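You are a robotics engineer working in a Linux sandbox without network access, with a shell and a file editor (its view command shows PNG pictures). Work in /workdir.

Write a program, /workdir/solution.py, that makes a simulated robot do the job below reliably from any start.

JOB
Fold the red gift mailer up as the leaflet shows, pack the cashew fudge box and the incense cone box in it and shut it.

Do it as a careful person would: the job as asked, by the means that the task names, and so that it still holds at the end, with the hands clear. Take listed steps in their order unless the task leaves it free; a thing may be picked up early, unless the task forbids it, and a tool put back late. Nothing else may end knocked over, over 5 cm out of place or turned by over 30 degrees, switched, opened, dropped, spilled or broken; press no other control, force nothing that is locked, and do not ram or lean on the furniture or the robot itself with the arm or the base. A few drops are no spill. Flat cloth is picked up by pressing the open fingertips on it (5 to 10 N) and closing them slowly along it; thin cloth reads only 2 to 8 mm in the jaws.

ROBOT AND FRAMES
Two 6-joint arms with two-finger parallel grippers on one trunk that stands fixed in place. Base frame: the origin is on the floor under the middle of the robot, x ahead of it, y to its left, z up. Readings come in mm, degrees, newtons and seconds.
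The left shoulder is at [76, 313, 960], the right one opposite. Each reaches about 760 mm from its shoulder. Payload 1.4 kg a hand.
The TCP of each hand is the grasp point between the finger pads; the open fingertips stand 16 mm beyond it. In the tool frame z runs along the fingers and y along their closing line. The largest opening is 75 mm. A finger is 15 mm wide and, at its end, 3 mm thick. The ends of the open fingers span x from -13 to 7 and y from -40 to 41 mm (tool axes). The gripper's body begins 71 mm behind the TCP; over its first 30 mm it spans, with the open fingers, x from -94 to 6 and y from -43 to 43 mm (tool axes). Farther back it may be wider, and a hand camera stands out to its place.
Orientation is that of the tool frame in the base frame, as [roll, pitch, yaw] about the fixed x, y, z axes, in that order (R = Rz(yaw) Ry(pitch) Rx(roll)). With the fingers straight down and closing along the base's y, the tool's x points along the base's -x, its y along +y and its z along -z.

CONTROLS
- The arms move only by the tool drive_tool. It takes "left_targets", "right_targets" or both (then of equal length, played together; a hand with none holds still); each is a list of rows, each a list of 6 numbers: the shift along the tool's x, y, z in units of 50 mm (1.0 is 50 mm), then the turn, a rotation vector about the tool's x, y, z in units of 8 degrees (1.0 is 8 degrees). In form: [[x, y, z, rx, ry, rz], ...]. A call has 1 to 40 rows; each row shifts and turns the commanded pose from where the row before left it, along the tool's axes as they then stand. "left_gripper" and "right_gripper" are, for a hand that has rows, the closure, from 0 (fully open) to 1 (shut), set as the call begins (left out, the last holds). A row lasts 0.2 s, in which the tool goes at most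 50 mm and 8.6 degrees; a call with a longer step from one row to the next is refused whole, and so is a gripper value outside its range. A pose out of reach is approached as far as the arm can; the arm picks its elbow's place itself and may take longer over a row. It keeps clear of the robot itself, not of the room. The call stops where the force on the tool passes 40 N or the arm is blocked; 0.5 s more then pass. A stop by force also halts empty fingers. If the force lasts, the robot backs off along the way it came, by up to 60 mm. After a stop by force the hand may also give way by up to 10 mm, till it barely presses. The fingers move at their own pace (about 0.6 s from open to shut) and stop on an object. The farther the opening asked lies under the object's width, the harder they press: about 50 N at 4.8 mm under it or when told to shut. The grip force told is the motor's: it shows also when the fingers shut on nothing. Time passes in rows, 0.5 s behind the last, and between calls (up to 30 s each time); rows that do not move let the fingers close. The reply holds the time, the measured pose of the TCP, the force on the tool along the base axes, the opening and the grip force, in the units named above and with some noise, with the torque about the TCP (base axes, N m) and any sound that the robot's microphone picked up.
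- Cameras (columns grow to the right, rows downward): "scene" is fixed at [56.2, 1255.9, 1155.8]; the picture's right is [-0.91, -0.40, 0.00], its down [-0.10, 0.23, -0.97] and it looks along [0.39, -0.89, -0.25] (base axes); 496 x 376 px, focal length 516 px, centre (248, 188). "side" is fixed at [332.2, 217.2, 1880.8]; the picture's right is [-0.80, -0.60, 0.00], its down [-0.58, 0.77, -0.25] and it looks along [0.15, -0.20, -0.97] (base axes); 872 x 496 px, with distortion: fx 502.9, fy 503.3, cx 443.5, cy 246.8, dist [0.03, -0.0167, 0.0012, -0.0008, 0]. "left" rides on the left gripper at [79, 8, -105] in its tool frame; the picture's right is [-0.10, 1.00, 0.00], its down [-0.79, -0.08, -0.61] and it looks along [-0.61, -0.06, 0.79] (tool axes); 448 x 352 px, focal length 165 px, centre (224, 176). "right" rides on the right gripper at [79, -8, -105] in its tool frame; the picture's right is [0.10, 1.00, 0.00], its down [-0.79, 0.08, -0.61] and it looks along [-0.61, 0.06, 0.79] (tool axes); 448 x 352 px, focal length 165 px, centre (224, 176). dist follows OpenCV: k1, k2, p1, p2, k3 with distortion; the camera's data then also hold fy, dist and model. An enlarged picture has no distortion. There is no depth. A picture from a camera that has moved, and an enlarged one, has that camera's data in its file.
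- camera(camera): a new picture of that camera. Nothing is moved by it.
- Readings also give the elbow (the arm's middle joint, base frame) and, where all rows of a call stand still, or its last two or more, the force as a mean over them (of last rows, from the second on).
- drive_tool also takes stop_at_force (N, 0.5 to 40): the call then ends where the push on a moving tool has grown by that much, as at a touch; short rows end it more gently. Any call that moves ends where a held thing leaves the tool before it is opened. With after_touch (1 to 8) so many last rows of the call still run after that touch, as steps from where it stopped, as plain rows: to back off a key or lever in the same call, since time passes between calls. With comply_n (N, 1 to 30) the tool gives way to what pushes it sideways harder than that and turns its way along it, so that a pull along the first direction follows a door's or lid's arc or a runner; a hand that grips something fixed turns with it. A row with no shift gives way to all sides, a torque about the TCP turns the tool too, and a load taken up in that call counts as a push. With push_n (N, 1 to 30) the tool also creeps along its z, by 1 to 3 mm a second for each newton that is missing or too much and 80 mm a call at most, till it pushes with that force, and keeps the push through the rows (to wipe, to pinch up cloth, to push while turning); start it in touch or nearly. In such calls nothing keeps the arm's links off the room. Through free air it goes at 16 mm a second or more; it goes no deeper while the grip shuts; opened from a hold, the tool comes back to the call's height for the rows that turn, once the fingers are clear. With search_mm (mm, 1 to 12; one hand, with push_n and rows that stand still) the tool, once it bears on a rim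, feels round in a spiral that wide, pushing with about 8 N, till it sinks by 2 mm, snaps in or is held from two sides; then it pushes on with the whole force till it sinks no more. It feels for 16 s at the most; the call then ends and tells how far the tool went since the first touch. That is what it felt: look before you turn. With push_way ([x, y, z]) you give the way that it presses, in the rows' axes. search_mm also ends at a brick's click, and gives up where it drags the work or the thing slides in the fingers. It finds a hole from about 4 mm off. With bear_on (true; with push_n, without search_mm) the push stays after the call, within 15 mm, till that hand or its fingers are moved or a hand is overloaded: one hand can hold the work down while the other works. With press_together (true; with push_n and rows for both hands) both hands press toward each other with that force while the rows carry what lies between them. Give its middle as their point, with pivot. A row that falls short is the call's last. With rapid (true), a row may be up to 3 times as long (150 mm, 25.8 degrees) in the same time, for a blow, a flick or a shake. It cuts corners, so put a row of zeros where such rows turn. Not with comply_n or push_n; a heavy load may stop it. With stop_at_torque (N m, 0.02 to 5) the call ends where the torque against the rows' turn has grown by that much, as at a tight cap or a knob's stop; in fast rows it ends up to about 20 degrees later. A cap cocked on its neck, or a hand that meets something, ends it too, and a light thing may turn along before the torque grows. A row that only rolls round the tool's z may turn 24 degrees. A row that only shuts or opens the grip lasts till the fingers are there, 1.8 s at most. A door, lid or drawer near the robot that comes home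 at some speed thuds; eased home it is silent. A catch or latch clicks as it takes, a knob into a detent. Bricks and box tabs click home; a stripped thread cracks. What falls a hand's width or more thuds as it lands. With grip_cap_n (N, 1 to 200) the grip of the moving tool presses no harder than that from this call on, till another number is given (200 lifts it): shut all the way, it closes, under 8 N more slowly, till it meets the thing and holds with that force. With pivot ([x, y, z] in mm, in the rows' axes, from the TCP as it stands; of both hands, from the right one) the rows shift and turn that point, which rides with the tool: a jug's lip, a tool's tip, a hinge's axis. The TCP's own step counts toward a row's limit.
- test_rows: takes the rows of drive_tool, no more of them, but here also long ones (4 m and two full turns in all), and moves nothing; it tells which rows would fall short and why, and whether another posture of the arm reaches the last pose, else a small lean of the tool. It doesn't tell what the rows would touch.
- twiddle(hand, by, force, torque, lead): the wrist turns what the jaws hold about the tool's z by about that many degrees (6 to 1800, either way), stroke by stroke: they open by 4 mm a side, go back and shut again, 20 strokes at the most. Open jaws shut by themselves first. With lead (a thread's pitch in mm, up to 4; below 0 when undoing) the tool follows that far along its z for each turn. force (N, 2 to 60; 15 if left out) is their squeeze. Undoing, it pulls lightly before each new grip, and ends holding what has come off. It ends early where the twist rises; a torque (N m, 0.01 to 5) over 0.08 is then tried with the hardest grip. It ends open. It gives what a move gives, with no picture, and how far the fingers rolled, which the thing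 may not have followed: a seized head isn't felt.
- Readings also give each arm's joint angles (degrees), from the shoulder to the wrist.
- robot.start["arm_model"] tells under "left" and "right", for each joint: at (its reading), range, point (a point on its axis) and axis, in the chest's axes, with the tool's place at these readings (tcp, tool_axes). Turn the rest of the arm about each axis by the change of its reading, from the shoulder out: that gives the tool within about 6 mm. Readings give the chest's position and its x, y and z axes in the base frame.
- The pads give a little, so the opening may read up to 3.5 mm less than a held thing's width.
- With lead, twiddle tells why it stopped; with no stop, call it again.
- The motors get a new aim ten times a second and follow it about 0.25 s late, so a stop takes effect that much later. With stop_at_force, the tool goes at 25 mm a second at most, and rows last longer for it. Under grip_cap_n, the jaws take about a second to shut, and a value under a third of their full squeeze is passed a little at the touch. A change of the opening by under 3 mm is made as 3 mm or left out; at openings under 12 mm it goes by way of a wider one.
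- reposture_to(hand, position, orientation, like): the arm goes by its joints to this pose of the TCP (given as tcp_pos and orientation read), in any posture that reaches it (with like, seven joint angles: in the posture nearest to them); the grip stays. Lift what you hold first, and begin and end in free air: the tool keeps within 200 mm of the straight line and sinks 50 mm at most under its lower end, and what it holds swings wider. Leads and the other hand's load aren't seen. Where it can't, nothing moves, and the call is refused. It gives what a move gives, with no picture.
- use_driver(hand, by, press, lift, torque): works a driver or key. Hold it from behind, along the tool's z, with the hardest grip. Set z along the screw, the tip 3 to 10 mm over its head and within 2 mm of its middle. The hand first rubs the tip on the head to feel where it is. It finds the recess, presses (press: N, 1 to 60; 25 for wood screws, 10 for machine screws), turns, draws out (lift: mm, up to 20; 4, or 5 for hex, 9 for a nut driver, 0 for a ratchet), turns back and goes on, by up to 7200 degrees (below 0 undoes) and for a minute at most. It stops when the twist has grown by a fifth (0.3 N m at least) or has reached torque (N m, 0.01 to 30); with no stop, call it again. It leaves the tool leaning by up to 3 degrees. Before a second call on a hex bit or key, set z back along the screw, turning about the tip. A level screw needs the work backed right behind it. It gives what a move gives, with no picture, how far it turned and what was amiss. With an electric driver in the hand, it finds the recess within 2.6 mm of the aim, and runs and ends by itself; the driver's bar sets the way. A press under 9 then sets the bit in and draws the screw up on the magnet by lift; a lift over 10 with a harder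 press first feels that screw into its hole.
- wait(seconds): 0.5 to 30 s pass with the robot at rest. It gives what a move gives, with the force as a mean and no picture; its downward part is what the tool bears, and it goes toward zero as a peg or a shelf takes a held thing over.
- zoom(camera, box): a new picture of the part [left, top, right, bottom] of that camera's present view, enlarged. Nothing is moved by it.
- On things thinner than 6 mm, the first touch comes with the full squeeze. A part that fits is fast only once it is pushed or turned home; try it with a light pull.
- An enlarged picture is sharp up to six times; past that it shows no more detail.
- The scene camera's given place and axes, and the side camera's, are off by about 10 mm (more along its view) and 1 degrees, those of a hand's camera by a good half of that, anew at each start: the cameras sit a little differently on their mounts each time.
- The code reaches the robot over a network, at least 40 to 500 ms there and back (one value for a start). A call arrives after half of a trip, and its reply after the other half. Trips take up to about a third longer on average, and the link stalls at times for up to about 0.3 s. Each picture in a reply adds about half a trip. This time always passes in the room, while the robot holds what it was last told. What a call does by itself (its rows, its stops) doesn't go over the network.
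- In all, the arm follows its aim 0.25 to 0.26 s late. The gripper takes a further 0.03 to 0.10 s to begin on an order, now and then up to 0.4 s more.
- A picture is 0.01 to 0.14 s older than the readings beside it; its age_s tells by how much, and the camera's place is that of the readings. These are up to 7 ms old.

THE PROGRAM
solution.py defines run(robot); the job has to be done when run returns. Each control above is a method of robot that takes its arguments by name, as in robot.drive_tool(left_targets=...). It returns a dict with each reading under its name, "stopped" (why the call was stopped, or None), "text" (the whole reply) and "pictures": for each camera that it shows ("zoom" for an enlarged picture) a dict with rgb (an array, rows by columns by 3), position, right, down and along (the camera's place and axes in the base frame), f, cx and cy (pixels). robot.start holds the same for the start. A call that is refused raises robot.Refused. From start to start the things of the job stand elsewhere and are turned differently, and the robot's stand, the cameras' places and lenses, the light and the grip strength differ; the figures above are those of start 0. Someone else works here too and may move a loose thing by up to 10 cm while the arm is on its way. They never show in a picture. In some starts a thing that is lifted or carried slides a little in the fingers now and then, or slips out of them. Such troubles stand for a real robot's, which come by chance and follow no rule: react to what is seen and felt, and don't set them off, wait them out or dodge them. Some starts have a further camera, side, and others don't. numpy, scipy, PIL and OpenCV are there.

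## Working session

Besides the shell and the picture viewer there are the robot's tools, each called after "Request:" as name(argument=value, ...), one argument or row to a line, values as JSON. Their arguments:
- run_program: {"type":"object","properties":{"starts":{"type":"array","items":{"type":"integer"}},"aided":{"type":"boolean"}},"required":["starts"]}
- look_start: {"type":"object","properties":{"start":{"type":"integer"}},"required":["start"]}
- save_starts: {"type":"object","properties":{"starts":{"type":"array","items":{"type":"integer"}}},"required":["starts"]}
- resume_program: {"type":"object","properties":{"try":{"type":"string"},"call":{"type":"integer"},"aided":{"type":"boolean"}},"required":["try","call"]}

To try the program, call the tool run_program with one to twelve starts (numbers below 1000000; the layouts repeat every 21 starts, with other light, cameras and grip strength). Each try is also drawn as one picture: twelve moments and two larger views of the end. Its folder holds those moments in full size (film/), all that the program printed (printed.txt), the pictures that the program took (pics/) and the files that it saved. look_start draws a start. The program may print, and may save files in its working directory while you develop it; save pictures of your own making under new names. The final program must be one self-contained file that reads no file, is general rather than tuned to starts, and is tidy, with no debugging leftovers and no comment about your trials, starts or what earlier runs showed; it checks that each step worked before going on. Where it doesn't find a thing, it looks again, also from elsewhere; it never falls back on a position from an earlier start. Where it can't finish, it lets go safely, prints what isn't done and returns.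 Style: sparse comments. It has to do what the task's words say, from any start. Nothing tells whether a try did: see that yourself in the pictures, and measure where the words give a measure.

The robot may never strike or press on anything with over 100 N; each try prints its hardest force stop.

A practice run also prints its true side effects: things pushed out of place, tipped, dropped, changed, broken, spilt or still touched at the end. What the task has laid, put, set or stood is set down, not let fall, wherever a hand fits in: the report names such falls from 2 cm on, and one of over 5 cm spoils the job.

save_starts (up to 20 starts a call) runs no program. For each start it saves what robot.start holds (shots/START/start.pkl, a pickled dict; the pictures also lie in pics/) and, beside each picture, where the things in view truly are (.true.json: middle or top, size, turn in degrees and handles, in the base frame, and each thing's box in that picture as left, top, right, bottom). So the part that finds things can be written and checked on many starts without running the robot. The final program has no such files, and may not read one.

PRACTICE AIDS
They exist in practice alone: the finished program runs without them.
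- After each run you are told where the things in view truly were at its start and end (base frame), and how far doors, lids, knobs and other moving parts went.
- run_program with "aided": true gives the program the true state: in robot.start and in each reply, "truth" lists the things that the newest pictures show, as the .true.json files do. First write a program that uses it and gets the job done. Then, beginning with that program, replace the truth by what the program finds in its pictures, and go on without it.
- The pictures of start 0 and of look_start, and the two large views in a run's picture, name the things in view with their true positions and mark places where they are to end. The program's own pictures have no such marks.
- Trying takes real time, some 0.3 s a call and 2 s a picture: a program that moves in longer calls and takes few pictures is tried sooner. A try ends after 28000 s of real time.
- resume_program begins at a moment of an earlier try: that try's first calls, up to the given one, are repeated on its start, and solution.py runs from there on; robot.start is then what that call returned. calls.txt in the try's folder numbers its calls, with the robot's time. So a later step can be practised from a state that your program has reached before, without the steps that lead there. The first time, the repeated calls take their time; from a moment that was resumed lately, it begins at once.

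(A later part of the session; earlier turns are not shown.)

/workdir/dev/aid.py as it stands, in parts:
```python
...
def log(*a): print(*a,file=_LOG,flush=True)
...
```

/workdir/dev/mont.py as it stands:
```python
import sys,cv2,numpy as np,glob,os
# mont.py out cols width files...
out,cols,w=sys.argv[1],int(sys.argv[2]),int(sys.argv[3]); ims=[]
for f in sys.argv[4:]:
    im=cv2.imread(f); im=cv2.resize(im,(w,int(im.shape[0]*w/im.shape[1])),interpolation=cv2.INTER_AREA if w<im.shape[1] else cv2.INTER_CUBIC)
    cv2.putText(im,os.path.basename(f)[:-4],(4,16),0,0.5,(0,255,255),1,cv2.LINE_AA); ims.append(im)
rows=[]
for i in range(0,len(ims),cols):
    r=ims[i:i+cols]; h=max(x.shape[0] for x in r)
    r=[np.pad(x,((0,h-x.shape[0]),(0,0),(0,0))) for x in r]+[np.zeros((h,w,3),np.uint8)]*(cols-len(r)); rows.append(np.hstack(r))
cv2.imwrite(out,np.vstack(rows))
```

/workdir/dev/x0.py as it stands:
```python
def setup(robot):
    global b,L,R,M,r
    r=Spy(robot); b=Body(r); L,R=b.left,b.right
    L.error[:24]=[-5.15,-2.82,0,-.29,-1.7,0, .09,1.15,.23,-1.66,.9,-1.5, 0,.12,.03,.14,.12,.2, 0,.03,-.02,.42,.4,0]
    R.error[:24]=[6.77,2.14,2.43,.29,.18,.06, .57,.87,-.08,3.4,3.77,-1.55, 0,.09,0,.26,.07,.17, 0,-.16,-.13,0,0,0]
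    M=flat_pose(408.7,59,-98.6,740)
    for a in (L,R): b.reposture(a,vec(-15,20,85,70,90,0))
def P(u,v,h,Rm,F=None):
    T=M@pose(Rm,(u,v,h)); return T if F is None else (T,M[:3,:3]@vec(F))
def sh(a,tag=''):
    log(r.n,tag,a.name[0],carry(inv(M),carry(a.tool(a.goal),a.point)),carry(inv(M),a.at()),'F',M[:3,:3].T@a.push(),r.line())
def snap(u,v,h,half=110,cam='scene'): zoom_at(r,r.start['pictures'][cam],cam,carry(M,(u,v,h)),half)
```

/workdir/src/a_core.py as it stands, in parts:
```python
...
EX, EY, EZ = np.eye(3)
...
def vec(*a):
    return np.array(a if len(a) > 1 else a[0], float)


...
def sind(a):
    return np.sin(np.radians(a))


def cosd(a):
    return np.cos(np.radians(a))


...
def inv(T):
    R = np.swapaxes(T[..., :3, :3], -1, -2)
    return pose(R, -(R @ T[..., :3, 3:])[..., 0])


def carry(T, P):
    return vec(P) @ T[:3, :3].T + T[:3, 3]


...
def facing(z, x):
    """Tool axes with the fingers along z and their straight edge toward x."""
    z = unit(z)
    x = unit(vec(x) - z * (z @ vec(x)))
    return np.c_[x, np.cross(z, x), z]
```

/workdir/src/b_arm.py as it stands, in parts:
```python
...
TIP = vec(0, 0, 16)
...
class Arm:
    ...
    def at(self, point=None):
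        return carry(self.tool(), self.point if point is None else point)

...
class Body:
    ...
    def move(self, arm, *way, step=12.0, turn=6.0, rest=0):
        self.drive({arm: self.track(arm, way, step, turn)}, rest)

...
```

```bash
cd /workdir && cat dev/aid.py dev/x0.py dev/last.sh dev/model0.py; ls runs | tail -20
```

```text
import pickle, time
np.set_printoptions(precision=1, suppress=True, linewidth=220)
SH={'front wall':'F','back wall':'B','lid':'lid','tuck flap':'tuck','left lid wing':'wL','right lid wing':'wR','left front ear':'eFL','right front ear':'eFR','left back ear':'eBL','right back ear':'eBR','left outer wall':'oL','right outer wall':'oR','left wall top':'tL','right wall top':'tR','left inner wall':'iL','right inner wall':'iR'}
class Spy:
    def __init__(s,robot,n=0): s.r=robot; s.start=robot.start; s.Refused=robot.Refused; s.n=n; s.truth={}; s.fresh=set(); s.note(robot.start); s.t0=time.time()
    def note(s,r):
        s.fresh=set()
        for t in r.get('truth') or []:
            k=SH.get(t['name'][16:],t['name']); s.truth[k]=t; s.fresh.add(k)
    def __getattr__(s,name):
        def f(**k):
            r=getattr(s.r,name)(**k); s.n+=1; s.note(r)
            if name in('drive_tool','reposture_to','wait'):
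                odd=[l for l in r['text'].split('\n') if not l.startswith(('clock','left_','right_','chest','left joints','right joints'))]
                if odd: log('  !!',s.n,odd)
            return r
        return f
    def mailer(s):
        t=s.truth['red gift mailer']; return flat_pose(*t['centre'][:2],t['yaw'],740)
    def line(s,keys=None):
        if 'red gift mailer' not in s.truth: return ''
        t=s.truth['red gift mailer']
        return f"M{[int(x) for x in t['centre']]} {t['yaw']:.0f} t{t['tilt']} "+' '.join(f"{k}={s.truth[k]['now']:.0f}"+('' if k in s.fresh else '?') for k in SH.values() if k in s.truth and (k in keys if keys else abs(s.truth[k]['now'])>=1))
_LOG=open('log.txt','w')
def log(*a): print(*a,file=_LOG,flush=True)
def zoom_at(robot,c,name,P,half):
    d=vec(P)-c['position']; z=d@c['along']
    x=c['cx']+c['f']*(d@c['right'])/z; y=c['cy']+c['f']*(d@c['down'])/z; H,W=c['rgb'].shape[:2]
    b=min(half*c['f']/z,H/2); a=b*W/H
    x=np.clip(x,a,W-a); y=np.clip(y,b,H-b)
    return robot.zoom(camera=name,box=[int(x-a),int(y-b),int(x+a),int(y+b)])
def setup(robot):
    global b,L,R,M,r
    r=Spy(robot); b=Body(r); L,R=b.left,b.right
    L.error[:24]=[-5.15,-2.82,0,-.29,-1.7,0, .09,1.15,.23,-1.66,.9,-1.5, 0,.12,.03,.14,.12,.2, 0,.03,-.02,.42,.4,0]
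    R.error[:24]=[6.77,2.14,2.43,.29,.18,.06, .57,.87,-.08,3.4,3.77,-1.55, 0,.09,0,.26,.07,.17, 0,-.16,-.13,0,0,0]
    M=flat_pose(408.7,59,-98.6,740)
    for a in (L,R): b.reposture(a,vec(-15,20,85,70,90,0))
def P(u,v,h,Rm,F=None):
    T=M@pose(Rm,(u,v,h)); return T if F is None else (T,M[:3,:3]@vec(F))
def sh(a,tag=''):
    log(r.n,tag,a.name[0],carry(inv(M),carry(a.tool(a.goal),a.point)),carry(inv(M),a.at()),'F',M[:3,:3].T@a.push(),r.line())
def snap(u,v,h,half=110,cam='scene'): zoom_at(r,r.start['pictures'][cam],cam,carry(M,(u,v,h)),half)
#!/bin/bash
# last.sh [cols width] : log + montage of newest run
d=$(ls -d /workdir/runs/* | tail -1); echo $d; cat $d/log.txt; rm -f /tmp/m.png
python3 /workdir/dev/mont.py /tmp/m.png ${1:-3} ${2:-448} $(ls $d/pics/*.png | grep -v /000_)
TH=3.0
def _panels():
    def sym(half): return half+[(-u,v) for u,v in half[::-1]]
    P={'base':(None,(0,0),(1,0),sym([(103.2,-61.5),(103.2,61.5)])),
       'F':('base',(0,-61.5),(-1,0),sym([(3,-114.5),(8,-118),(10.5,-124.5),(100.5,-124.5),(100.5,-61.5)])),
       'B':('base',(0,61.5),(1,0),sym([(100.5,61.5),(100.5,124.6)])),
       'lid':('B',(0,124.6),(1,0),sym([(92.8,124.6),(92.8,244.2)])),
       'tuck':('lid',(0,244.1),(1,0),sym([(87.8,244.2),(87.8,279),(86.2,287.4),(81.4,294.4),(74.4,299.2),(66,300.8)]))}
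    ear=[(100.5,65.3),(154,65.3),(157.8,69),(157.8,106.3),(133,120.3),(100.5,122.3)]
    wing=[(92.8,127.6),(100.2,128.3),(109.5,131.9),(118.5,138.7),(128.5,149.3),(138.6,164.1),(146.3,177.8),(146.3,218.3),(92.8,237.3)]
    for n,s in(('L',-1),('R',1)):
        m=lambda pts,t=1:[(s*u,t*v) for u,v in pts]
        P['eF'+n]=('F',(s*99.9,0),(0,-s),m(ear,-1)); P['eB'+n]=('B',(s*99.9,0),(0,-s),m(ear))
        P['o'+n]=('base',(s*103.2,0),(0,-s),m([(103.2,-62),(166.3,-63),(166.3,63),(103.2,62)]))
        P['t'+n]=('o'+n,(s*166.3,0),(0,-s),m([(166.3,-59),(173.2,-58.7),(173.2,58.7),(166.3,59)]))
        P['i'+n]=('t'+n,(s*173.2,0),(0,-s),m([(173.2,-58.7),(234.8,-56),(234.8,56),(173.2,58.7)]))
        P['w'+n]=('lid',(s*92,0),(0,-s),m(wing))
    out={}
    for k,(par,piv,ax,poly) in P.items():
        poly=A(poly)
        if cv2.contourArea(poly.astype('f'),True)<0: poly=poly[::-1]
        out[k]=(par,A(*piv,0),A(*ax,0),np.c_[poly,np.zeros(len(poly))])
    return out
PANELS=_panels()
def outline(step=4):
    pts=[];nrm=[];own=[]
    for k,(_,_,_,poly) in PANELS.items():
        for a,b in zip(poly,np.roll(poly,-1,0)):
            L=np.linalg.norm(b-a); t=(b-a)/L; n=A(t[1],-t[0],0); m=max(1,int(L/step))
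            for i in range(m):
                p=a+(b-a)*(i+.5)/m; o=p+1.0*n
                if any(cv2.pointPolygonTest(Q[3][:,:2].astype('f'),(o[0],o[1]),False)>=0 for Q in PANELS.values()): continue
                if k[0]=='i' and abs(n[0])>.9 and 18<abs(p[1])<46: continue
                pts.append(p);nrm.append(n);own.append(k)
    return A(pts),A(nrm),np.array(own)
OP,ON,OK_=outline()
def redness(rgb):
    x=rgb.astype('f'); r,g,b=x[...,0],x[...,1],x[...,2]
    return (r-1.6*g+0.6*np.minimum(b,g))/(r+g+b+30)
def camRT(c): return A(c['position']),Rot.from_matrix(np.c_[c['right'],c['down'],c['along']]).as_matrix()
def proj(c,p,R,P):
    d=(P-p)@R; z=np.maximum(d[...,2:],1e-3); return d[...,:2]/z*c['f']+[c['cx']-.5,c['cy']-.5]
def samp(im,xy): return cv2.remap(im,xy[...,0].astype('f'),xy[...,1].astype('f'),cv2.INTER_LINEAR,borderMode=cv2.BORDER_REPLICATE)
def fit_flat(c,rgb,P,N,p,R,dbg=None):
    from scipy.optimize import least_squares
    red=redness(rgb); G=rgb[...,1].astype('f'); H,W=red.shape; p0,R0=p,R
    lin=rgb.astype('f')@np.float32([1,-1.6,.6])
    for rad in (24,20,14,10,6,4,3,3):
        x=proj(c,p,R,P); t=proj(c,p,R,P+np.cross([0,0,1],N))-x; n=np.c_[t[:,1],-t[:,0]]; n/=np.linalg.norm(n,axis=1)[:,None]+1e-9
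        n*=np.sign(((proj(c,p,R,P+N)-x)*n).sum(1))[:,None]
        s=np.arange(-rad-3,rad+3.01,.5); X=x[:,None]+s[None,:,None]*n[:,None]
        r=samp(red,X); g=samp(G,X); l=samp(lin,X)
        sc=(l[:,5:-7]-l[:,7:-5])*((r[:,2:-10]>.2)&(r[:,10:-2]<.12)&(g[:,12:]>1.3*g[:,:-12])&(g[:,12:]>70)&(X[:,6:-6,0]>3)&(X[:,6:-6,0]<W-4)&(X[:,6:-6,1]>3)&(X[:,6:-6,1]<H-4))
        k=(sc*(1-.5*(s[6:-6]/rad)**2)).argmax(1); I=np.arange(len(k)); ok=sc[I,k]>3
        w=np.stack([np.maximum(l[I,k+5+j]-l[I,k+7+j],0)**2 for j in range(-3,4)],1); off=s[k+6]+.5*(w@np.arange(-3,4))/(w.sum(1)+1e-9)
        y=(x+off[:,None]*n)[ok]; nn=n[ok]; PP=P[ok]
        def res(d):
            q=p+d[:3];Q=rot(d[3:])@R
            return np.r_[((proj(c,q,Q,PP)-y)*nn).sum(1)/(rad/8),(q-p0)/20,rv(Q@R0.T)/5]
        o=least_squares(res,np.zeros(6),loss='cauchy',max_nfev=12); d=o.x; p=p+d[:3]; R=rot(d[3:])@R
    e=np.abs(o.fun[:-6])*rad/8
    if dbg:
        im=cv2.resize(rgb[...,::-1],None,fx=2,fy=2)
        for a,g in zip(proj(c,p,R,P),ok):
            if np.abs(a).max()<5000: cv2.circle(im,(int(2*a[0]+1),int(2*a[1]+1)),1,(0,255,0) if g else (255,0,0),-1)
        cv2.imwrite(dbg,im)
    return p,R,int((e<1).sum()),np.median(e) if len(e) else 9,np.sqrt(np.diag(np.linalg.pinv(o.jac.T@o.jac)))
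002_start0
003_start4
005_start0
006_start1002
007_start14
008_start1002
008_start15
008_start36
009_start0
009_start1
010_start1002
011_start1002
012_start1002
```

View /workdir/start0/pics/000_side.png

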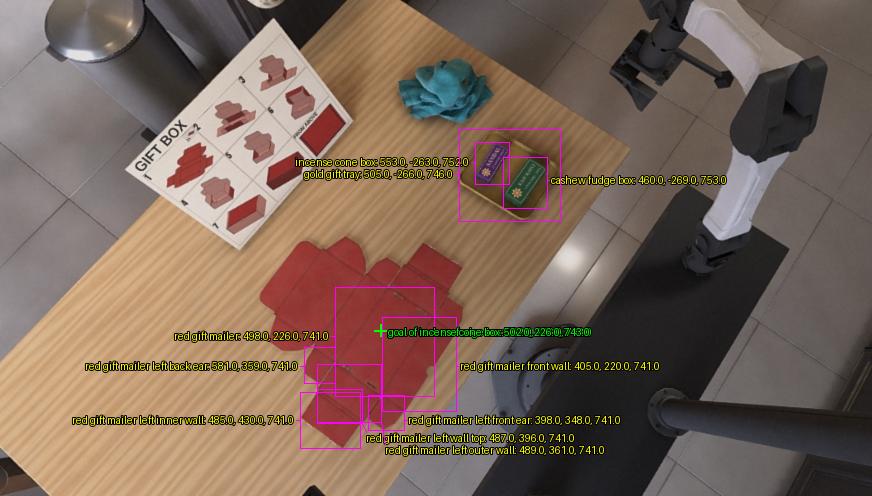

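```bash
cd /workdir && sed -n '/^def run/,$p' solution.py; cat runs/012_start1002/log.txt; cat runs/010_start1002/log.txt; ls runs/010_start1002; python3 -c "
import json
d=json.load(open('shots/1002/pics/000_side.true.json'))
for t in d if isinstance(d,list) else d['things']: print(t)
" 2>&1 | head -30; ls shots/1002 shots/1002/pics
```

```text
def run(robot):
    setup(robot)
    Rr=facing([-.7,0,-1],[1,0,0]); R.opening=0
    b.move(R,P(85,20,40,Rr),step=30)
    b.move(R,P(85,20,12,Rr),P(85,20,12,Rr,(0,0,-10)),step=5); sh(R)
    U=-80
    for op,tilt,push in ((0,12,3),(40,8,3),(75,8,3),(75,3,4)):
        L.opening=op
        Rl=facing([0,sind(tilt),-cosd(tilt)],[-1,0,0]); L.point=vec(0,-op/2 if op else 3,16)
        b.move(L,P(U,-140,60,Rl),step=30); b.move(L,P(U,-133,10,Rl),step=8); sh(L,'TRY')
        b.move(L,P(U,-133,0,Rl,(0,0,-1.5)),step=3); sh(L)
        b.move(L,P(U,-121,0,Rl,(0,1,-1.5)),step=2); sh(L)
        b.move(L,P(U,-124.5,0,Rl,(0,push,-1.5)),step=2); sh(L)
        r.camera(camera='left')
        for a in (8,20,35):
            b.move(L,P(U,-61.5-63*cosd(a),63*sind(a),Rl,(0,push*cosd(a),-push*sind(a))),step=2); sh(L)
        if r.truth['F']['now']>10: break
    else: return
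    def arc(a,rr=50): return P(U,-61.5-rr*cosd(a)-2*sind(a),1.5+rr*sind(a)-2*cosd(a),Rl)
    b.move(L,arc(40,56),arc(50),step=4); sh(L)
    for top,hold in ((70,0),(90,0),(90,10),(120,0),(120,0),(120,10),(145,0),(165,0),(175,0),(175,10)):
        b.move(L,*[arc(a) for a in np.linspace(50,top,8)],step=12); 
        if hold: r.wait(seconds=hold)
        sh(L,f'top {top} {hold}')
        b.move(L,*[arc(a) for a in np.linspace(top,top-65,5)],step=12); sh(L)
        if hold: r.wait(seconds=15); sh(L)
    snap(0,-50,30); log(time.time()-r.t0)
4  r [85.1 19.9 11.9] [86.3 18.  13. ] F [ 0.2  0.1 -8.8] M[409, 59, 741] -99 t0 
6 TRY l [ -80. -133.   10.] [ -80.5 -136.7   10.4] F [-0.7  1.2 -3.7] M[409, 59, 741] -99 t0 
7  l [ -80. -133.   -0.] [ -82.9 -137.1    0.7] F [-0.1  0.8 -3.4] M[409, 59, 741] -99 t0 
8  l [ -80. -121.   -0.] [ -82.7 -136.2    0.5] F [-1.   4.8 -7.9] M[409, 59, 741] -99 t0 
9  l [ -80.  -124.5   -0. ] [ -81.7 -135.7    1. ] F [-0.7  5.8 -5.3] M[409, 59, 741] -99 t0 
11  l [ -80.  -123.9    8.8] [ -67.8 -105.8   15.1] F [-1.1  1.6 -1.3] M[409, 59, 741] -99 t0 
12  l [ -80.  -120.7   21.5] [ -69.1 -103.1   26.2] F [-0.9  0.5 -0.2] M[409, 59, 741] -99 t0 
13  l [ -80.  -113.1   36.1] [-72.5 -98.5  39. ] F [-0.4 -0.   0.3] M[409, 59, 741] -99 t0 
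15 TRY l [ -80. -133.   10.] [ -79.3 -135.4    9. ] F [-0.4  0.3 -1.2] M[409, 59, 741] -99 t0 
16  l [ -80. -133.    0.] [ -80.  -136.8   -0.1] F [-0.4  0.5 -2.8] M[409, 59, 741] -99 t0 
17  l [ -80. -121.    0.] [ -79.9 -135.2    0.2] F [-1.1  3.3 -6.3] M[409, 59, 741] -99 t0 
18  l [ -80.  -124.5    0. ] [ -79.2 -134.2    0.3] F [-0.9  4.7 -4.4] M[409, 59, 741] -99 t0 
20  l [ -80.  -123.9    8.8] [ -68.5 -107.5   12. ] F [-1.3  1.9 -2.5] M[410, 59, 741] -99 t0 
21  l [ -80.  -120.7   21.5] [ -69.1 -100.5   24.4] F [-1.   0.3  0.4] M[410, 59, 741] -99 t0 
22  l [ -80.  -113.1   36.1] [-71.3 -97.3  36.3] F [-0.8  0.1  0.1] M[410, 59, 741] -99 t0 
24 TRY l [ -80. -133.   10.] [ -80.7 -134.7    9.4] F [ 0.1  0.1 -0.4] M[410, 59, 741] -99 t0 
25  l [ -80. -133.    0.] [ -80.5 -134.3    0. ] F [-0.   0.1 -2.3] M[410, 59, 741] -99 t0 
26  l [ -80. -121.    0.] [ -80.6 -133.1   -0.1] F [-0.6  2.6 -4.3] M[410, 59, 741] -99 t0 
27  l [ -80.  -124.5    0. ] [ -79.7 -132.3    0.5] F [-0.6  4.2 -3.7] M[410, 59, 741] -99 t0 
29  l [ -80.  -123.9    8.8] [ -68.5 -107.2   12.3] F [-1.4  1.7 -2.1] M[411, 60, 741] -100 t0 F=1
30  l [ -80.  -120.7   21.6] [ -69.8 -100.6   22.6] F [-0.9  0.3  1.2] M[411, 60, 741] -100 t0 F=1
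31  l [ -80.  -113.1   36.1] [-71.5 -95.3  35.6] F [-0.6  0.2  1. ] M[411, 60, 741] -100 t0 F=1
33 TRY l [ -80.1 -133.1   10. ] [ -80.2 -134.6   10. ] F [-0.   0.2  0.5] M[411, 60, 741] -100 t0 F=1
34  l [ -80.1 -133.1    0. ] [ -80.1 -134.5   -0.2] F [-0.   0.1 -0.9] M[411, 60, 741] -100 t0 F=1
35  l [ -80.1 -121.1    0. ] [ -78.8 -120.     0.1] F [-0.1  1.1 -1.4] M[411, 60, 741] -100 t0 
36  l [ -80.1 -124.6    0. ] [ -77.1 -119.6    0.4] F [-0.3  3.5 -0.7] M[411, 60, 741] -100 t0 
38  l [ -80.1 -124.     8.8] [ -78.8 -117.2    5.5] F [0.2 2.9 3.2] M[412, 60, 742] -100 t0 F=4
39  l [ -80.1 -120.8   21.6] [-68.5 -91.7  22.2] F [-0.8  0.3  1.4] M[413, 60, 741] -100 t0 
40  l [ -80.1 -113.2   36.2] [-70.4 -88.6  34.3] F [-0.7  0.1  1.5] M[413, 60, 741] -100 t0 
3  r [60.1 19.9 40. ] [60.4 17.4 39.6] F [-0.3  0.6 -0.8] M[409, 59, 741] -99 t0 
7  r [60.1 19.9 40. ] [60.3 18.7 38.9] F [ 0.2 -0.1  0.3] M[409, 59, 741] -99 t0 
8  r [60.1 19.9  2.9] [61.4 17.7 12.3] F [ -2.1   2.1 -16.4] M[409, 59, 741] -99 t0 
10 TRY l [-243.   -0.   10.] [-244.2   -1.9   10.4] F [0.2 0.2 0.1] M[409, 59, 741] -99 t0 
13  l [-243.   -0.   10.] [-242.4   -0.7   10.2] F [0.1 0.1 0. ] M[409, 59, 741] -99 t0 
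14  l [-243.   -0.    0.] [-243.     0.1   -0.2] F [ 0.2  0.  -1.6] M[409, 59, 741] -99 t0 
15  l [-235.   -0.    0.] [-231.5    0.7    0.5] F [ 3.5 -0.3 -0.9] M[409, 59, 741] -99 t0 
17  l [-234.9   -0.     4.6] [-231.2    0.4    1.3] F [ 3.3 -0.3  0.7] M[409, 59, 741] -99 t0 
18  l [-234.7   -0.     9.2] [-231.4    0.5    7.8] F [ 3.6 -0.2 -0.4] M[409, 59, 741] -99 t0 oL=2
19  l [-233.7   -0.    18.4] [-226.8   -0.2   16.4] F [ 3.  -0.3 -1.2] M[409, 59, 741] -99 t0 iL=1
20  l [-231.1   -0.    31.9] [-211.5   -4.5   32.2] F [ 0.6 -0.1 -1.2] M[409, 59, 741] -99 t0 iL=1
21  l [-227.    -0.    45.2] [-207.8   -2.8   43.8] F [ 0.2 -0.2 -0.4] M[409, 59, 741] -99 t0 iL=1
23 TRY l [-243.   -0.   10.] [-243.7   -0.3   10.9] F [ 0.1  0.1 -0.9] M[409, 59, 741] -99 t0 iL=1
23  l [-243.   -0.   10.] [-243.7   -0.3   10.9] F [ 0.1  0.1 -0.9] M[409, 59, 741] -99 t0 iL=1
24  l [-243.   -0.    0.] [-243.1   -0.5   -1.1] F [ 0.   0.  -0.8] M[409, 59, 741] -99 t0 iL=1
25  l [-235.   -0.    0.] [-231.8    0.1   -0.1] F [ 3.4 -0.1 -1. ] M[409, 59, 741] -99 t0 iL=1
27  l [-234.9   -0.     4.6] [-231.7   -0.9    2.2] F [ 3.4 -0.   1.2] M[409, 59, 741] -99 t0 iL=1
28  l [-234.7   -0.     9.2] [-231.2   -0.9    7.3] F [3.4 0.  0.1] M[409, 59, 741] -99 t0 oL=3 tL=1 iL=1
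29  l [-233.7   -0.    18.4] [-230.4   -0.9   16.1] F [3.4 0.  0.1] M[409, 59, 741] -99 t0 oL=5 tL=3 iL=3
30  l [-231.1   -0.    31.9] [-227.7   -0.7   29.3] F [ 3.3  0.  -0.6] M[409, 59, 741] -99 t0 oL=8 tL=6 iL=5
31  l [-227.    -0.    45.2] [-223.3   -0.7   42.3] F [ 3.1  0.  -0.8] M[409, 59, 741] -99 t0 oL=12 tL=9 iL=8
33  l [-206.9   -0.    60. ] [-214.6   -0.4   61.1] F [1.1 0.2 0.4] M[409, 59, 741] -99 t0 oL=18 tL=12 iL=11
34  l [-187.9   -0.    84.9] [-196.1   -0.    86.7] F [ 1.3  0.1 -0.2] M[409, 59, 741] -99 t0 oL=32 tL=12 iL=11
35  l [-163.    -0.   103.9] [-169.7   -0.1  106.5] F [ 1.1 -0.  -0.3] M[409, 59, 741] -99 t0 oL=48 tL=11 iL=10
36  l [-134.1   -0.   115.9] [-139.9   -0.5  118.6] F [ 1.  -0.  -0.7] M[409, 59, 741] -99 t0 oL=65 tL=9 iL=8
37  l [-103.    -0.2  120. ] [-109.5   -1.2  122.3] F [ 1.1  0.1 -0.8] M[409, 59, 741] -99 t0 oL=80 tL=8 iL=7
39  l [-134.1   -0.   115.9] [-136.2   -0.5  115.4] F [0.4 0.1 0. ] M[409, 59, 741] -99 t0 oL=71 tL=5 iL=4
40  l [-163.    -0.   103.9] [-165.4   -1.5  103. ] F [0.4 0.1 0.8] M[409, 59, 741] -99 t0 oL=58 tL=4 iL=4
41  l [-187.9   -0.    84.9] [-190.3   -0.7   86.6] F [ 0.4  0.1 -1.1] M[409, 59, 741] -99 t0 oL=47 tL=2 iL=2
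42  l [-206.9   -0.    60. ] [-208.7   -1.9   61.7] F [ 0.4  0.1 -0.2] M[409, 59, 741] -99 t0 oL=39 tL=1 iL=1
43  l [-206.9   -0.    60. ] [-208.7   -1.9   61.7] F [ 0.4  0.1 -0.2] M[409, 59, 741] -99 t0 oL=39 tL=1 iL=1
calls.txt
film
film.png
log.txt
pics
printed.txt
solution.py
{'name': 'red gift mailer', 'centre': [409.0, 59.0, 741.0], 'size': [206.0, 123.0, 3.0], 'yaw': -99.0, 'tilt': 0, 'foot_top_z': [740.0, 743.0], 'box': [385, 183, 470, 268]}
{'name': 'cashew fudge box', 'centre': [378.0, -343.0, 753.0], 'size': [115.0, 52.0, 18.0], 'yaw': -124.0, 'tilt': 0, 'foot_top_z': [744.0, 762.0], 'box': [525, 303, 561, 354]}
{'name': 'red gift mailer inside', 'top': [413.0, 58.0, 743.0], 'size': [162.0, 96.0], 'yaw': -99.0}
{'name': 'incense cone box', 'centre': [456.0, -393.0, 752.0], 'size': [100.0, 40.0, 17.0], 'yaw': -119.0, 'tilt': 0, 'foot_top_z': [744.0, 761.0], 'box': [560, 294, 593, 337]}
{'name': 'red gift mailer left inner wall', 'centre': [439.0, 261.0, 741.0], 'handles': [[443.0, 284.0, 741.0]], 'moves': 'turns', 'axis': [0.99, -0.15, 0.0], 'pivot': [435.0, 230.0, 741.0], 'now': 0.0, 'shut_open': [90.0, 0.0], 'box': [356, 153, 400, 195]}
{'name': 'red gift mailer left front ear', 'centre': [337.0, 199.0, 741.0], 'handles': [[344.0, 220.0, 741.0]], 'moves': 'turns', 'axis': [0.99, -0.15, 0.0], 'pivot': [331.0, 172.0, 741.0], 'now': -0.0, 'shut_open': [90.0, 0.0], 'box': [360, 201, 385, 229]}
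{'name': 'red gift mailer left wall top', 'centre': [434.0, 227.0, 741.0], 'moves': 'turns', 'axis': [0.99, -0.15, 0.0], 'pivot': [434.0, 223.0, 741.0], 'now': 0.0, 'shut_open': [90.0, 0.0], 'box': [370, 167, 402, 196]}
{'name': 'red gift mailer left outer wall', 'centre': [429.0, 192.0, 741.0], 'moves': 'turns', 'axis': [0.99, -0.15, 0.0], 'pivot': [424.0, 161.0, 741.0], 'now': 0.0, 'shut_open': [90.0, 0.0], 'box': [370, 168, 418, 213]}
{'name': 'gold gift tray', 'centre': [416.0, -367.0, 746.0], 'size': [170.0, 200.0, 13.0], 'yaw': -122.0, 'tilt': 0, 'foot_top_z': [740.0, 753.0], 'box': [512, 280, 607, 366]}
{'name': 'red gift mailer left back ear', 'centre': [519.0, 171.0, 741.0], 'handles': [[518.0, 193.0, 741.0]], 'moves': 'turns', 'axis': [0.99, -0.15, 0.0], 'pivot': [516.0, 144.0, 741.0], 'now': 0.0, 'shut_open': [90.0, 0.0], 'box': [408, 160, 435, 184]}
{'name': 'red gift mailer front wall', 'centre': [317.0, 73.0, 741.0], 'moves': 'turns', 'axis': [0.15, 0.99, 0.0], 'pivot': [348.0, 68.0, 741.0], 'now': 0.0, 'shut_open': [90.0, 0.0], 'box': [369, 214, 436, 283]}
shots/1002:
pics
start.pkl

shots/1002/pics:
000_left.json
000_left.png
000_left.true.json
000_right.json
000_right.png
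000_right.true.json
000_scene.json
000_scene.png
000_scene.true.json
000_side.json
000_side.png
000_side.true.json
```

```bash
cd /workdir && cat src/a_core.py src/b_arm.py dev/aid.py dev/x0.py - > solution.py <<'EOF'
def run(robot):
    setup(robot)
    Rr=facing([-.7,0,-1],[1,0,0]); R.opening=0
    b.move(R,P(85,20,40,Rr),step=30)
    b.move(R,P(85,20,12,Rr),P(85,20,12,Rr,(0,0,-15)),step=5); sh(R)
    # side wall set
    L.opening=75; L.point=vec(0,-37.5,16)
    def Rs(t): return facing([sind(t),0,-cosd(t)],[0,-1,0])
    if (Rs(0)[:,1]@EX)<0: L.point=vec(0,37.5,16)
    b.move(L,P(-245,0,60,Rs(0)),step=30); b.move(L,P(-243,0,10,Rs(0)),step=8)
    b.move(L,P(-243,0,0,Rs(0),(0,0,-1)),step=3); sh(L)
    b.move(L,P(-231,0,0,Rs(0),(1,0,-1)),P(-231,0,0,Rs(0),(4,0,-1)),step=2); sh(L)
    b.move(L,*[P(-103-128*cosd(a),0,128*sind(a),Rs(a/2),(4*cosd(a),0,-4*sind(a))) for a in (5,10,15,20)],step=5); sh(L)
    def arc(a,rr,t=10): return P(-103-rr*cosd(a)-2*sind(a),0,1.5+rr*sind(a)-2*cosd(a),Rs(t))
    b.move(L,*[arc(a,118) for a in (30,45,60,75)]); sh(L)
    if r.truth['oL']['now']>30:
        b.move(L,arc(45,150),arc(20,150)); sh(L)
        L.opening=0; L.point=TIP
        b.move(L,arc(12,140,45),arc(20,70,45),arc(40,50,45)); sh(L)
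        for top,hold in ((90,0),(90,15),(115,0),(115,0),(135,0),(135,15)):
            b.move(L,*[arc(a,50,20) for a in np.linspace(50,top,6)],step=12)
            if hold: r.wait(seconds=hold)
            sh(L,f'top {top} {hold}')
            b.move(L,*[arc(a,50,t) for a,t in zip(np.linspace(top,25,6),np.linspace(20,50,6))],step=12); sh(L)
            if hold: r.wait(seconds=30); sh(L)
        snap(-50,0,50,160)
        b.move(L,arc(15,170,30),arc(40,220,10),step=25)
    U=-70
    for op,push in ((75,6),(75,8),(0,7)):
        L.opening=op; L.point=vec(0,-op/2 if op else 3,16)
        def Rl(t): return facing([0,sind(t),-cosd(t)],[-1,0,0])
        b.move(L,P(U-60,-170,130,Rl(0)),P(U,-140,40,Rl(0)),step=30); b.move(L,P(U,-133,10,Rl(-3)),step=8); sh(L,'TRY')
        b.move(L,P(U,-133,0,Rl(-3),(0,0,-1.5)),step=3); sh(L)
        b.move(L,P(U,-119,0,Rl(-3),(0,1,-1.5)),step=2); sh(L)
        b.move(L,P(U,-119,0,Rl(0),(0,push,-1.5)),step=2); sh(L)
        e=carry(inv(M),L.at())
        for a in (6,12,20,30,42,55,65):
            T=min(a,40)/40*1.5
            b.move(L,P(U,e[1]+63-63*cosd(a),e[2]+63*sind(a),Rl(a/3),(0,push*cosd(a)+T*sind(a),-push*sind(a)+T*cosd(a))),step=4); sh(L)
            if r.truth['F']['now']<a/3 and a>10: break
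        else:
            snap(0,-50,30); return
EOF
```

```text
(no output)
```

Request:
run_program(
  starts=[1002],
  aided=true,
)

```text
start 1002: the program ran to its end; ended at 68 s after 31 calls; force stops 0; side effects: gift box is still touched; picture: runs/013_start1002/film.png
truly, at the start (base frame, mm): red gift mailer middle [409.0, 59.0, 741.0], turned -99.0 degrees; cashew fudge box middle [378.0, -343.0, 753.0], turned -124.0 degrees; red gift mailer inside top [413.0, 58.0, 743.0], turned -99.0 degrees; incense cone box middle [456.0, -393.0, 752.0], turned -119.0 degrees; red gift mailer left inner wall middle [439.0, 261.0, 741.0], turned to 0.0 degrees (shut 90.0, open 0.0); red gift mailer left front ear middle [337.0, 199.0, 741.0], turned to -0.0 degrees (shut 90.0, open 0.0); red gift mailer left wall top middle [434.0, 227.0, 741.0], turned to 0.0 degrees (shut 90.0, open 0.0); red gift mailer left outer wall middle [429.0, 192.0, 741.0], turned to 0.0 degrees (shut 90.0, open 0.0); gold gift tray middle [416.0, -367.0, 746.0], turned -122.0 degrees; red gift mailer left back ear middle [519.0, 171.0, 741.0], turned to 0.0 degrees (shut 90.0, open 0.0); red gift mailer front wall middle [317.0, 73.0, 741.0], turned to 0.0 degrees (shut 90.0, open 0.0)
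truly, at the end (base frame, mm): red gift mailer middle [424.0, 60.0, 741.0], turned -106.0 degrees; cashew fudge box middle [378.0, -343.0, 753.0], turned -124.0 degrees; red gift mailer inside top [428.0, 59.0, 743.0], turned -106.0 degrees; incense cone box middle [456.0, -393.0, 752.0], turned -119.0 degrees; red gift mailer right outer wall middle [386.0, -70.0, 742.0], turned to 0.0 degrees (shut 90.0, open 0.0); red gift mailer front wall middle [335.0, 85.0, 742.0], turned to 0.1 degrees (shut 90.0, open 0.0); red gift mailer right wall top middle [376.0, -104.0, 742.0], turned to -0.0 degrees (shut 90.0, open 0.0); red gift mailer right back ear middle [476.0, -88.0, 742.0], turned to 0.0 degrees (shut 90.0, open 0.0); red gift mailer left front ear middle [371.0, 208.0, 742.0], turned to 0.0 degrees (shut 90.0, open 0.0); red gift mailer right inner wall middle [367.0, -136.0, 742.0], turned to -0.0 degrees (shut 90.0, open 0.0); red gift mailer right front ear middle [300.0, -37.0, 742.0], turned to 0.0 degrees (shut 90.0, open 0.0); red gift mailer back wall middle [513.0, 34.0, 742.0], turned to 0.0 degrees (shut 90.0, open 0.0); red gift mailer left outer wall middle [461.0, 189.0, 742.0], turned to 0.0 degrees (shut 90.0, open 0.0); red gift mailer left wall top middle [471.0, 223.0, 742.0], turned to 0.8 degrees (shut 90.0, open 0.0); red gift mailer right lid wing middle [570.0, -103.0, 742.0], turned to 0.0 degrees (shut 90.0, open 0.0); red gift mailer left inner wall middle [481.0, 256.0, 742.0], turned to 0.7 degrees (shut 90.0, open 0.0)
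truly, parts that move: red gift mailer left inner wall turns from 90 (shut) to 0 (open) degrees: 0 at the start, 0 to 0.7 on the way, 0.7 at the end; red gift mailer left front ear turns from 90 (shut) to 0 (open) degrees: -0 at the start, -0 to -0 on the way, 0 at the end; red gift mailer left wall top turns from 90 (shut) to 0 (open) degrees: 0 at the start, 0 to 0.8 on the way, 0.8 at the end; red gift mailer left outer wall turns from 90 (shut) to 0 (open) degrees: 0 at the start, 0 to 0.7 on the way, 0 at the end; red gift mailer left back ear turns from 90 (shut) to 0 (open) degrees: 0 at the start, 0 to 0 on the way, 0 at the end; red gift mailer front wall turns from 90 (shut) to 0 (open) degrees: 0 at the start, 0 to 0.1 on the way, 0.1 at the end; red gift mailer left lid wing turns from 90 (shut) to 0 (open) degrees: 0 at the start, 0 to 0 on the way, 0 at the end; red gift mailer back wall turns from 90 (shut) to 0 (open) degrees: -0 at the start, -0 to -0 on the way, 0 at the end
```

```bash
cd /workdir && dev/last.sh
```

```text
/workdir/runs/013_start1002
4  r [85.1 19.9 11.9] [89.1 15.  10.3] F [  0.3   0.1 -13.3] M[409, 59, 741] -99 t0 
7  l [-243.   -0.    0.] [-242.7   -1.2    1.4] F [-0.1  0.3 -0.5] M[409, 59, 741] -99 t0 
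8  l [-231.   -0.    0.] [-239.9   -0.8    2.2] F [5.9 1.1 3.6] M[409, 59, 741] -99 t0 
9  l [-223.3   -0.    43.8] [-202.2   -2.7   39.7] F [-0.   0.   1.5] M[409, 59, 741] -99 t0 
10  l [-135.5   -0.   115. ] [-130.9   -2.1  114.5] F [-1.   0.1  1.5] M[409, 59, 741] -99 t0 
12 TRY l [ -70. -133.   10.] [ -69.8 -133.5   11.5] F [-0.1 -0.1 -0.3] M[409, 59, 741] -99 t0 
13  l [ -70. -133.    0.] [ -68.2 -131.3    5.6] F [-0.5 -0.3 -4.8] M[409, 59, 741] -99 t0 
14  l [ -70. -119.    0.] [ -68.4 -129.5    8.7] F [-1.   1.7 -7.1] M[409, 59, 741] -99 t0 
15  l [ -70. -119.    0.] [-61.6 -89.4   3.5] F [-0.4  2.7 -3.9] M[410, 59, 741] -99 t0 
16  l [-70.1 -89.2  10.1] [-58.8 -38.8  19.2] F [-0.2  0.2 -0.7] M[410, 59, 741] -99 t0 
17  l [-70.  -88.   16.6] [-60.  -40.3  24.7] F [0.  0.3 0.2] M[410, 59, 741] -99 t0 
19 TRY l [ -70. -133.   10.] [ -71.5 -133.4   10.5] F [ 0.3 -0.   0.9] M[410, 59, 741] -99 t0 
20  l [ -70. -133.    0.] [ -70.9 -133.     5.9] F [-0.1 -0.2 -4.3] M[410, 59, 741] -99 t0 
21  l [ -70. -119.    0.] [ -71.  -130.9    9.4] F [-0.7  1.8 -8.1] M[410, 59, 741] -99 t0 
22  l [ -70. -119.    0.] [-53.6 -62.7   7.3] F [-0.7  1.6 -3. ] M[411, 59, 741] -99 t0 
23  l [-70.1 -62.6  13.9] [-58.    5.1  28.8] F [-0.   0.   0.3] M[411, 59, 741] -99 t0 
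24  l [-70.  -61.4  20.4] [-59.7   2.3  31.9] F [0.3 0.  1.2] M[411, 59, 741] -99 t0 
26 TRY l [ -70. -133.   10.] [ -70.7 -134.4   11.7] F [-0.1 -0.  -0.7] M[411, 59, 741] -99 t0 
27  l [ -70. -133.    0.] [ -72.  -136.4   -0.6] F [0.3 0.1 0.9] M[411, 59, 741] -99 t0 
28  l [ -70. -119.    0.] [ -67.3 -118.2    0.5] F [-0.5  0.9 -1.2] M[411, 59, 741] -99 t0 
29  l [ -70. -119.    0.] [-66.7 -94.7   4.3] F [ 0.7  3.7 -0. ] M[424, 60, 741] -106 t0 
30  l [-70.1 -94.5  10.9] [-55.3 -38.8  27.1] F [0.  0.  0.4] M[424, 60, 741] -106 t0 
31  l [-70.  -93.4  17.4] [-56.8 -41.3  33.6] F [ 0.2 -0.1  1.2] M[424, 60, 741] -106 t0 Traceback (most recent call last):
  File "/workdir/dev/mont.py", line 11, in <module>
    cv2.imwrite(out,np.vstack(rows))
                    ~~~~~~~~~^^^^^^
    return _nx.concatenate(arrs, 0, dtype=dtype, casting=casting)
           ~~~~~~~~~~~~~~~^^^^^^^^^^^^^^^^^^^^^^^^^^^^^^^^^^^^^^^
ValueError: need at least one array to concatenate
```

```bash
cd /workdir && cat > dev/last.sh <<'EOF'
#!/bin/bash
# last.sh [cols width] : log + montage of newest run
d=$(ls -d /workdir/runs/* | tail -1); echo $d; cat $d/log.txt; rm -f /tmp/m.png
p=$(ls $d/pics/*.png 2>/dev/null | grep -v /000_)
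[ -n "$p" ] && python3 /workdir/dev/mont.py /tmp/m.png ${1:-3} ${2:-448} $p
true
EOF
cat src/a_core.py src/b_arm.py dev/aid.py dev/x0.py - > solution.py <<'EOF'
def run(robot):
    setup(robot)
    Rr=facing([-.7,0,-1],[1,0,0]); R.opening=0
    b.move(R,P(85,3,40,Rr),step=30)
    b.move(R,P(85,3,12,Rr),P(85,3,12,Rr,(0,0,-5)),P(85,3,12,Rr,(-2,0,-12)),step=5); sh(R)
    L.opening=0; L.point=TIP
    def Rs(t): return facing([sind(t),0,-cosd(t)],[0,-1,0])
    b.move(L,P(-248,0,60,Rs(0)),step=30); b.move(L,P(-246,0,10,Rs(-3)),step=8)
    b.move(L,P(-246,0,0,Rs(-3),(0,0,-1.5)),step=3); sh(L)
    b.move(L,P(-231,0,0,Rs(-3),(1,0,-1.5)),step=2); sh(L)
    b.move(L,P(-231,0,0,Rs(0),(4,0,-1)),step=2); sh(L)
    e=carry(inv(M),L.at())
    b.move(L,*[P(e[0]+131-131*cosd(a),0,e[2]+131*sind(a),Rs(a/2),(4*cosd(a),0,-4*sind(a))) for a in (5,10,15,20)],step=5); sh(L)
    def arc(a,rr,t=10): return P(-103-rr*cosd(a)-4*sind(a),0,1.5+rr*sind(a)-4*cosd(a),Rs(t))
    b.move(L,*[arc(a,118,25) for a in (30,45,60,75)]); sh(L)
    if r.truth['oL']['now']>30:
        b.move(L,arc(45,150),arc(20,150)); sh(L)
        b.move(L,arc(12,140,55),arc(22,80,55),arc(45,50,45)); sh(L)
        for top,hold in ((90,0),(90,15),(115,0),(115,0),(135,0),(135,15)):
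            b.move(L,*[arc(a,50,25) for a in np.linspace(70,top,4)],step=12)
            if hold: r.wait(seconds=hold)
            sh(L,f'top {top} {hold}')
            b.move(L,*[arc(a,50,t) for a,t in zip(np.linspace(top,25,6),np.linspace(25,55,6))],step=12); sh(L)
            if hold: r.wait(seconds=30); sh(L)
        snap(-50,0,50,160)
        b.move(L,arc(15,170,30),arc(40,220,10),step=25)
    U=-30
    b.move(R,P(85,3,12,Rr,(0,0,-3)),P(85,3,60,Rr),P(U+20,110,40,Rr),step=25)
    b.move(R,P(U+20,110,12,Rr),P(U+20,110,12,Rr,(0,0,-5)),P(U+20,110,12,Rr,(0,-3,-12)),step=5); sh(R)
    U=-20
    for op,push in ((0,5),(0,7),(0,9)):
        L.opening=op
        def Rl(t): return facing([0,sind(t),-cosd(t)],[-1,0,0])
        b.move(L,P(U-60,-190,150,Rl(0)),P(U,-140,40,Rl(0)),step=30); b.move(L,P(U,-136,10,Rl(-3)),step=8); sh(L,'TRY')
        b.move(L,P(U,-136,0,Rl(-3),(0,0,-2)),step=3); sh(L)
        b.move(L,P(U,-121,0,Rl(-3),(0,1,-2)),step=2); sh(L)
        b.move(L,P(U,-121,0,Rl(0),(0,push,-1.5)),step=2); sh(L)
        e=carry(inv(M),L.at())
        for a in (6,12,20,30,42,55,65):
            T=min(a,40)/40*1.5
            b.move(L,P(U,e[1]+63-63*cosd(a),e[2]+63*sind(a),Rl(a/3),(0,push*cosd(a)+T*sind(a),-push*sind(a)+T*cosd(a))),step=4); sh(L)
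            if r.truth['F']['now']<a/3 and a>10: break
        else:
            snap(0,-50,30); return
EOF
```

```text
(no output)
```

Request:
run_program(
  starts=[1002],
  aided=true,
)

```text
start 1002: the program crashed; ended at 29 s after 12 calls; force stops 0; side effects: gift box is still touched; picture: runs/014_start1002/film.png
truly, at the start (base frame, mm): red gift mailer middle [409.0, 59.0, 741.0], turned -99.0 degrees; cashew fudge box middle [378.0, -343.0, 753.0], turned -124.0 degrees; red gift mailer inside top [413.0, 58.0, 743.0], turned -99.0 degrees; incense cone box middle [456.0, -393.0, 752.0], turned -119.0 degrees; red gift mailer left inner wall middle [439.0, 261.0, 741.0], turned to 0.0 degrees (shut 90.0, open 0.0); red gift mailer left front ear middle [337.0, 199.0, 741.0], turned to -0.0 degrees (shut 90.0, open 0.0); red gift mailer left wall top middle [434.0, 227.0, 741.0], turned to 0.0 degrees (shut 90.0, open 0.0); red gift mailer left outer wall middle [429.0, 192.0, 741.0], turned to 0.0 degrees (shut 90.0, open 0.0); gold gift tray middle [416.0, -367.0, 746.0], turned -122.0 degrees; red gift mailer left back ear middle [519.0, 171.0, 741.0], turned to 0.0 degrees (shut 90.0, open 0.0); red gift mailer front wall middle [317.0, 73.0, 741.0], turned to 0.0 degrees (shut 90.0, open 0.0)
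truly, at the end (base frame, mm): red gift mailer middle [409.0, 59.0, 741.0], turned -99.0 degrees; cashew fudge box middle [378.0, -343.0, 753.0], turned -124.0 degrees; red gift mailer inside top [413.0, 59.0, 743.0], turned -99.0 degrees; incense cone box middle [456.0, -393.0, 752.0], turned -119.0 degrees; red gift mailer right outer wall middle [389.0, -74.0, 742.0], turned to 0.0 degrees (shut 90.0, open 0.0); red gift mailer left inner wall middle [438.0, 250.0, 788.0], turned to 0.7 degrees (shut 90.0, open 0.0); red gift mailer right wall top middle [383.0, -109.0, 742.0], turned to -0.0 degrees (shut 90.0, open 0.0); red gift mailer left wall top middle [433.0, 220.0, 772.0], turned to 0.5 degrees (shut 90.0, open 0.0); red gift mailer right back ear middle [480.0, -81.0, 742.0], turned to 0.0 degrees (shut 90.0, open 0.0); red gift mailer right front ear middle [299.0, -53.0, 742.0], turned to 0.0 degrees (shut 90.0, open 0.0); red gift mailer right inner wall middle [378.0, -143.0, 742.0], turned to -0.0 degrees (shut 90.0, open 0.0); red gift mailer left outer wall middle [429.0, 189.0, 756.0], turned to 27.2 degrees (shut 90.0, open 0.0); red gift mailer back wall middle [501.0, 45.0, 741.0], turned to 0.0 degrees (shut 90.0, open 0.0); red gift mailer front wall middle [317.0, 73.0, 742.0], turned to 0.0 degrees (shut 90.0, open 0.0); red gift mailer left front ear middle [337.0, 199.0, 742.0], turned to -0.0 degrees (shut 90.0, open 0.0); red gift mailer left back ear middle [519.0, 171.0, 742.0], turned to -0.0 degrees (shut 90.0, open 0.0)
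truly, parts that move: red gift mailer left inner wall turns from 90 (shut) to 0 (open) degrees: 0 at the start, 0 to 8.2 on the way, 0.7 at the end; red gift mailer left front ear turns from 90 (shut) to 0 (open) degrees: -0 at the start, -0 to -0 on the way, -0 at the end; red gift mailer left wall top turns from 90 (shut) to 0 (open) degrees: 0 at the start, 0 to 8.9 on the way, 0.5 at the end; red gift mailer left outer wall turns from 90 (shut) to 0 (open) degrees: 0 at the start, 0 to 63.3 on the way, 27.2 at the end; red gift mailer left back ear turns from 90 (shut) to 0 (open) degrees: 0 at the start, 0 to 0 on the way, -0 at the end; red gift mailer front wall turns from 90 (shut) to 0 (open) degrees: 0 at the start, 0 to 0 on the way, 0 at the end; red gift mailer left lid wing turns from 90 (shut) to 0 (open) degrees: 0 at the start, 0 to 0 on the way, 0 at the end; red gift mailer back wall turns from 90 (shut) to 0 (open) degrees: -0 at the start, -0 to -0 on the way, 0 at the end
Traceback (most recent call last):
  File "solution.py", line 409, in run
    b.move(L,arc(12,140,55),arc(22,80,55),arc(45,50,45)); sh(L)
    ~~~~~~^^^^^^^^^^^^^^^^^^^^^^^^^^^^^^^^^^^^^^^^^^^^^^
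  File "solution.py", line 321, in move
    self.drive({arm: self.track(arm, way, step, turn)}, rest)
                     ~~~~~~~~~~^^^^^^^^^^^^^^^^^^^^^^
  File "solution.py", line 317, in track
    raise Failed(f"a move is beyond the {arm.name} arm's reach")
<run_path>.Failed: a move is beyond the left arm's reach
```

```bash
cd /workdir && dev/last.sh
```

```text
/workdir/runs/014_start1002
4  r [85.1  2.9 11.9] [85.9  0.1 12.7] F [ -1.4   0.1 -10.5] M[409, 59, 741] -99 t0 
7  l [-246.   -0.    0.] [-247.2   -1.4   -1.2] F [0.2 0.1 0.1] M[409, 59, 741] -99 t0 
8  l [-231.   -0.    0.] [-235.     0.9   -0.4] F [ 1.7 -0.  -0.7] M[409, 59, 741] -99 t0 
9  l [-231.   -0.    0.] [-233.4   -0.8   -0.5] F [ 4.6  0.1 -0.5] M[409, 59, 741] -99 t0 
10  l [-225.5   -0.    44.3] [-226.1   -0.3   40.9] F [3.8 0.2 0.2] M[409, 59, 741] -99 t0 oL=10 tL=9 iL=8
11  l [-137.4   -0.   114.5] [-144.4   -0.4  112.2] F [ 1.8 -0.  -1.2] M[409, 59, 741] -99 t0 oL=63 tL=8 iL=8
12  l [-245.3   -0.    49.1] [-244.5   -1.3   50. ] F [-0.1  0.3  0.2] M[409, 59, 741] -99 t0 oL=27
```

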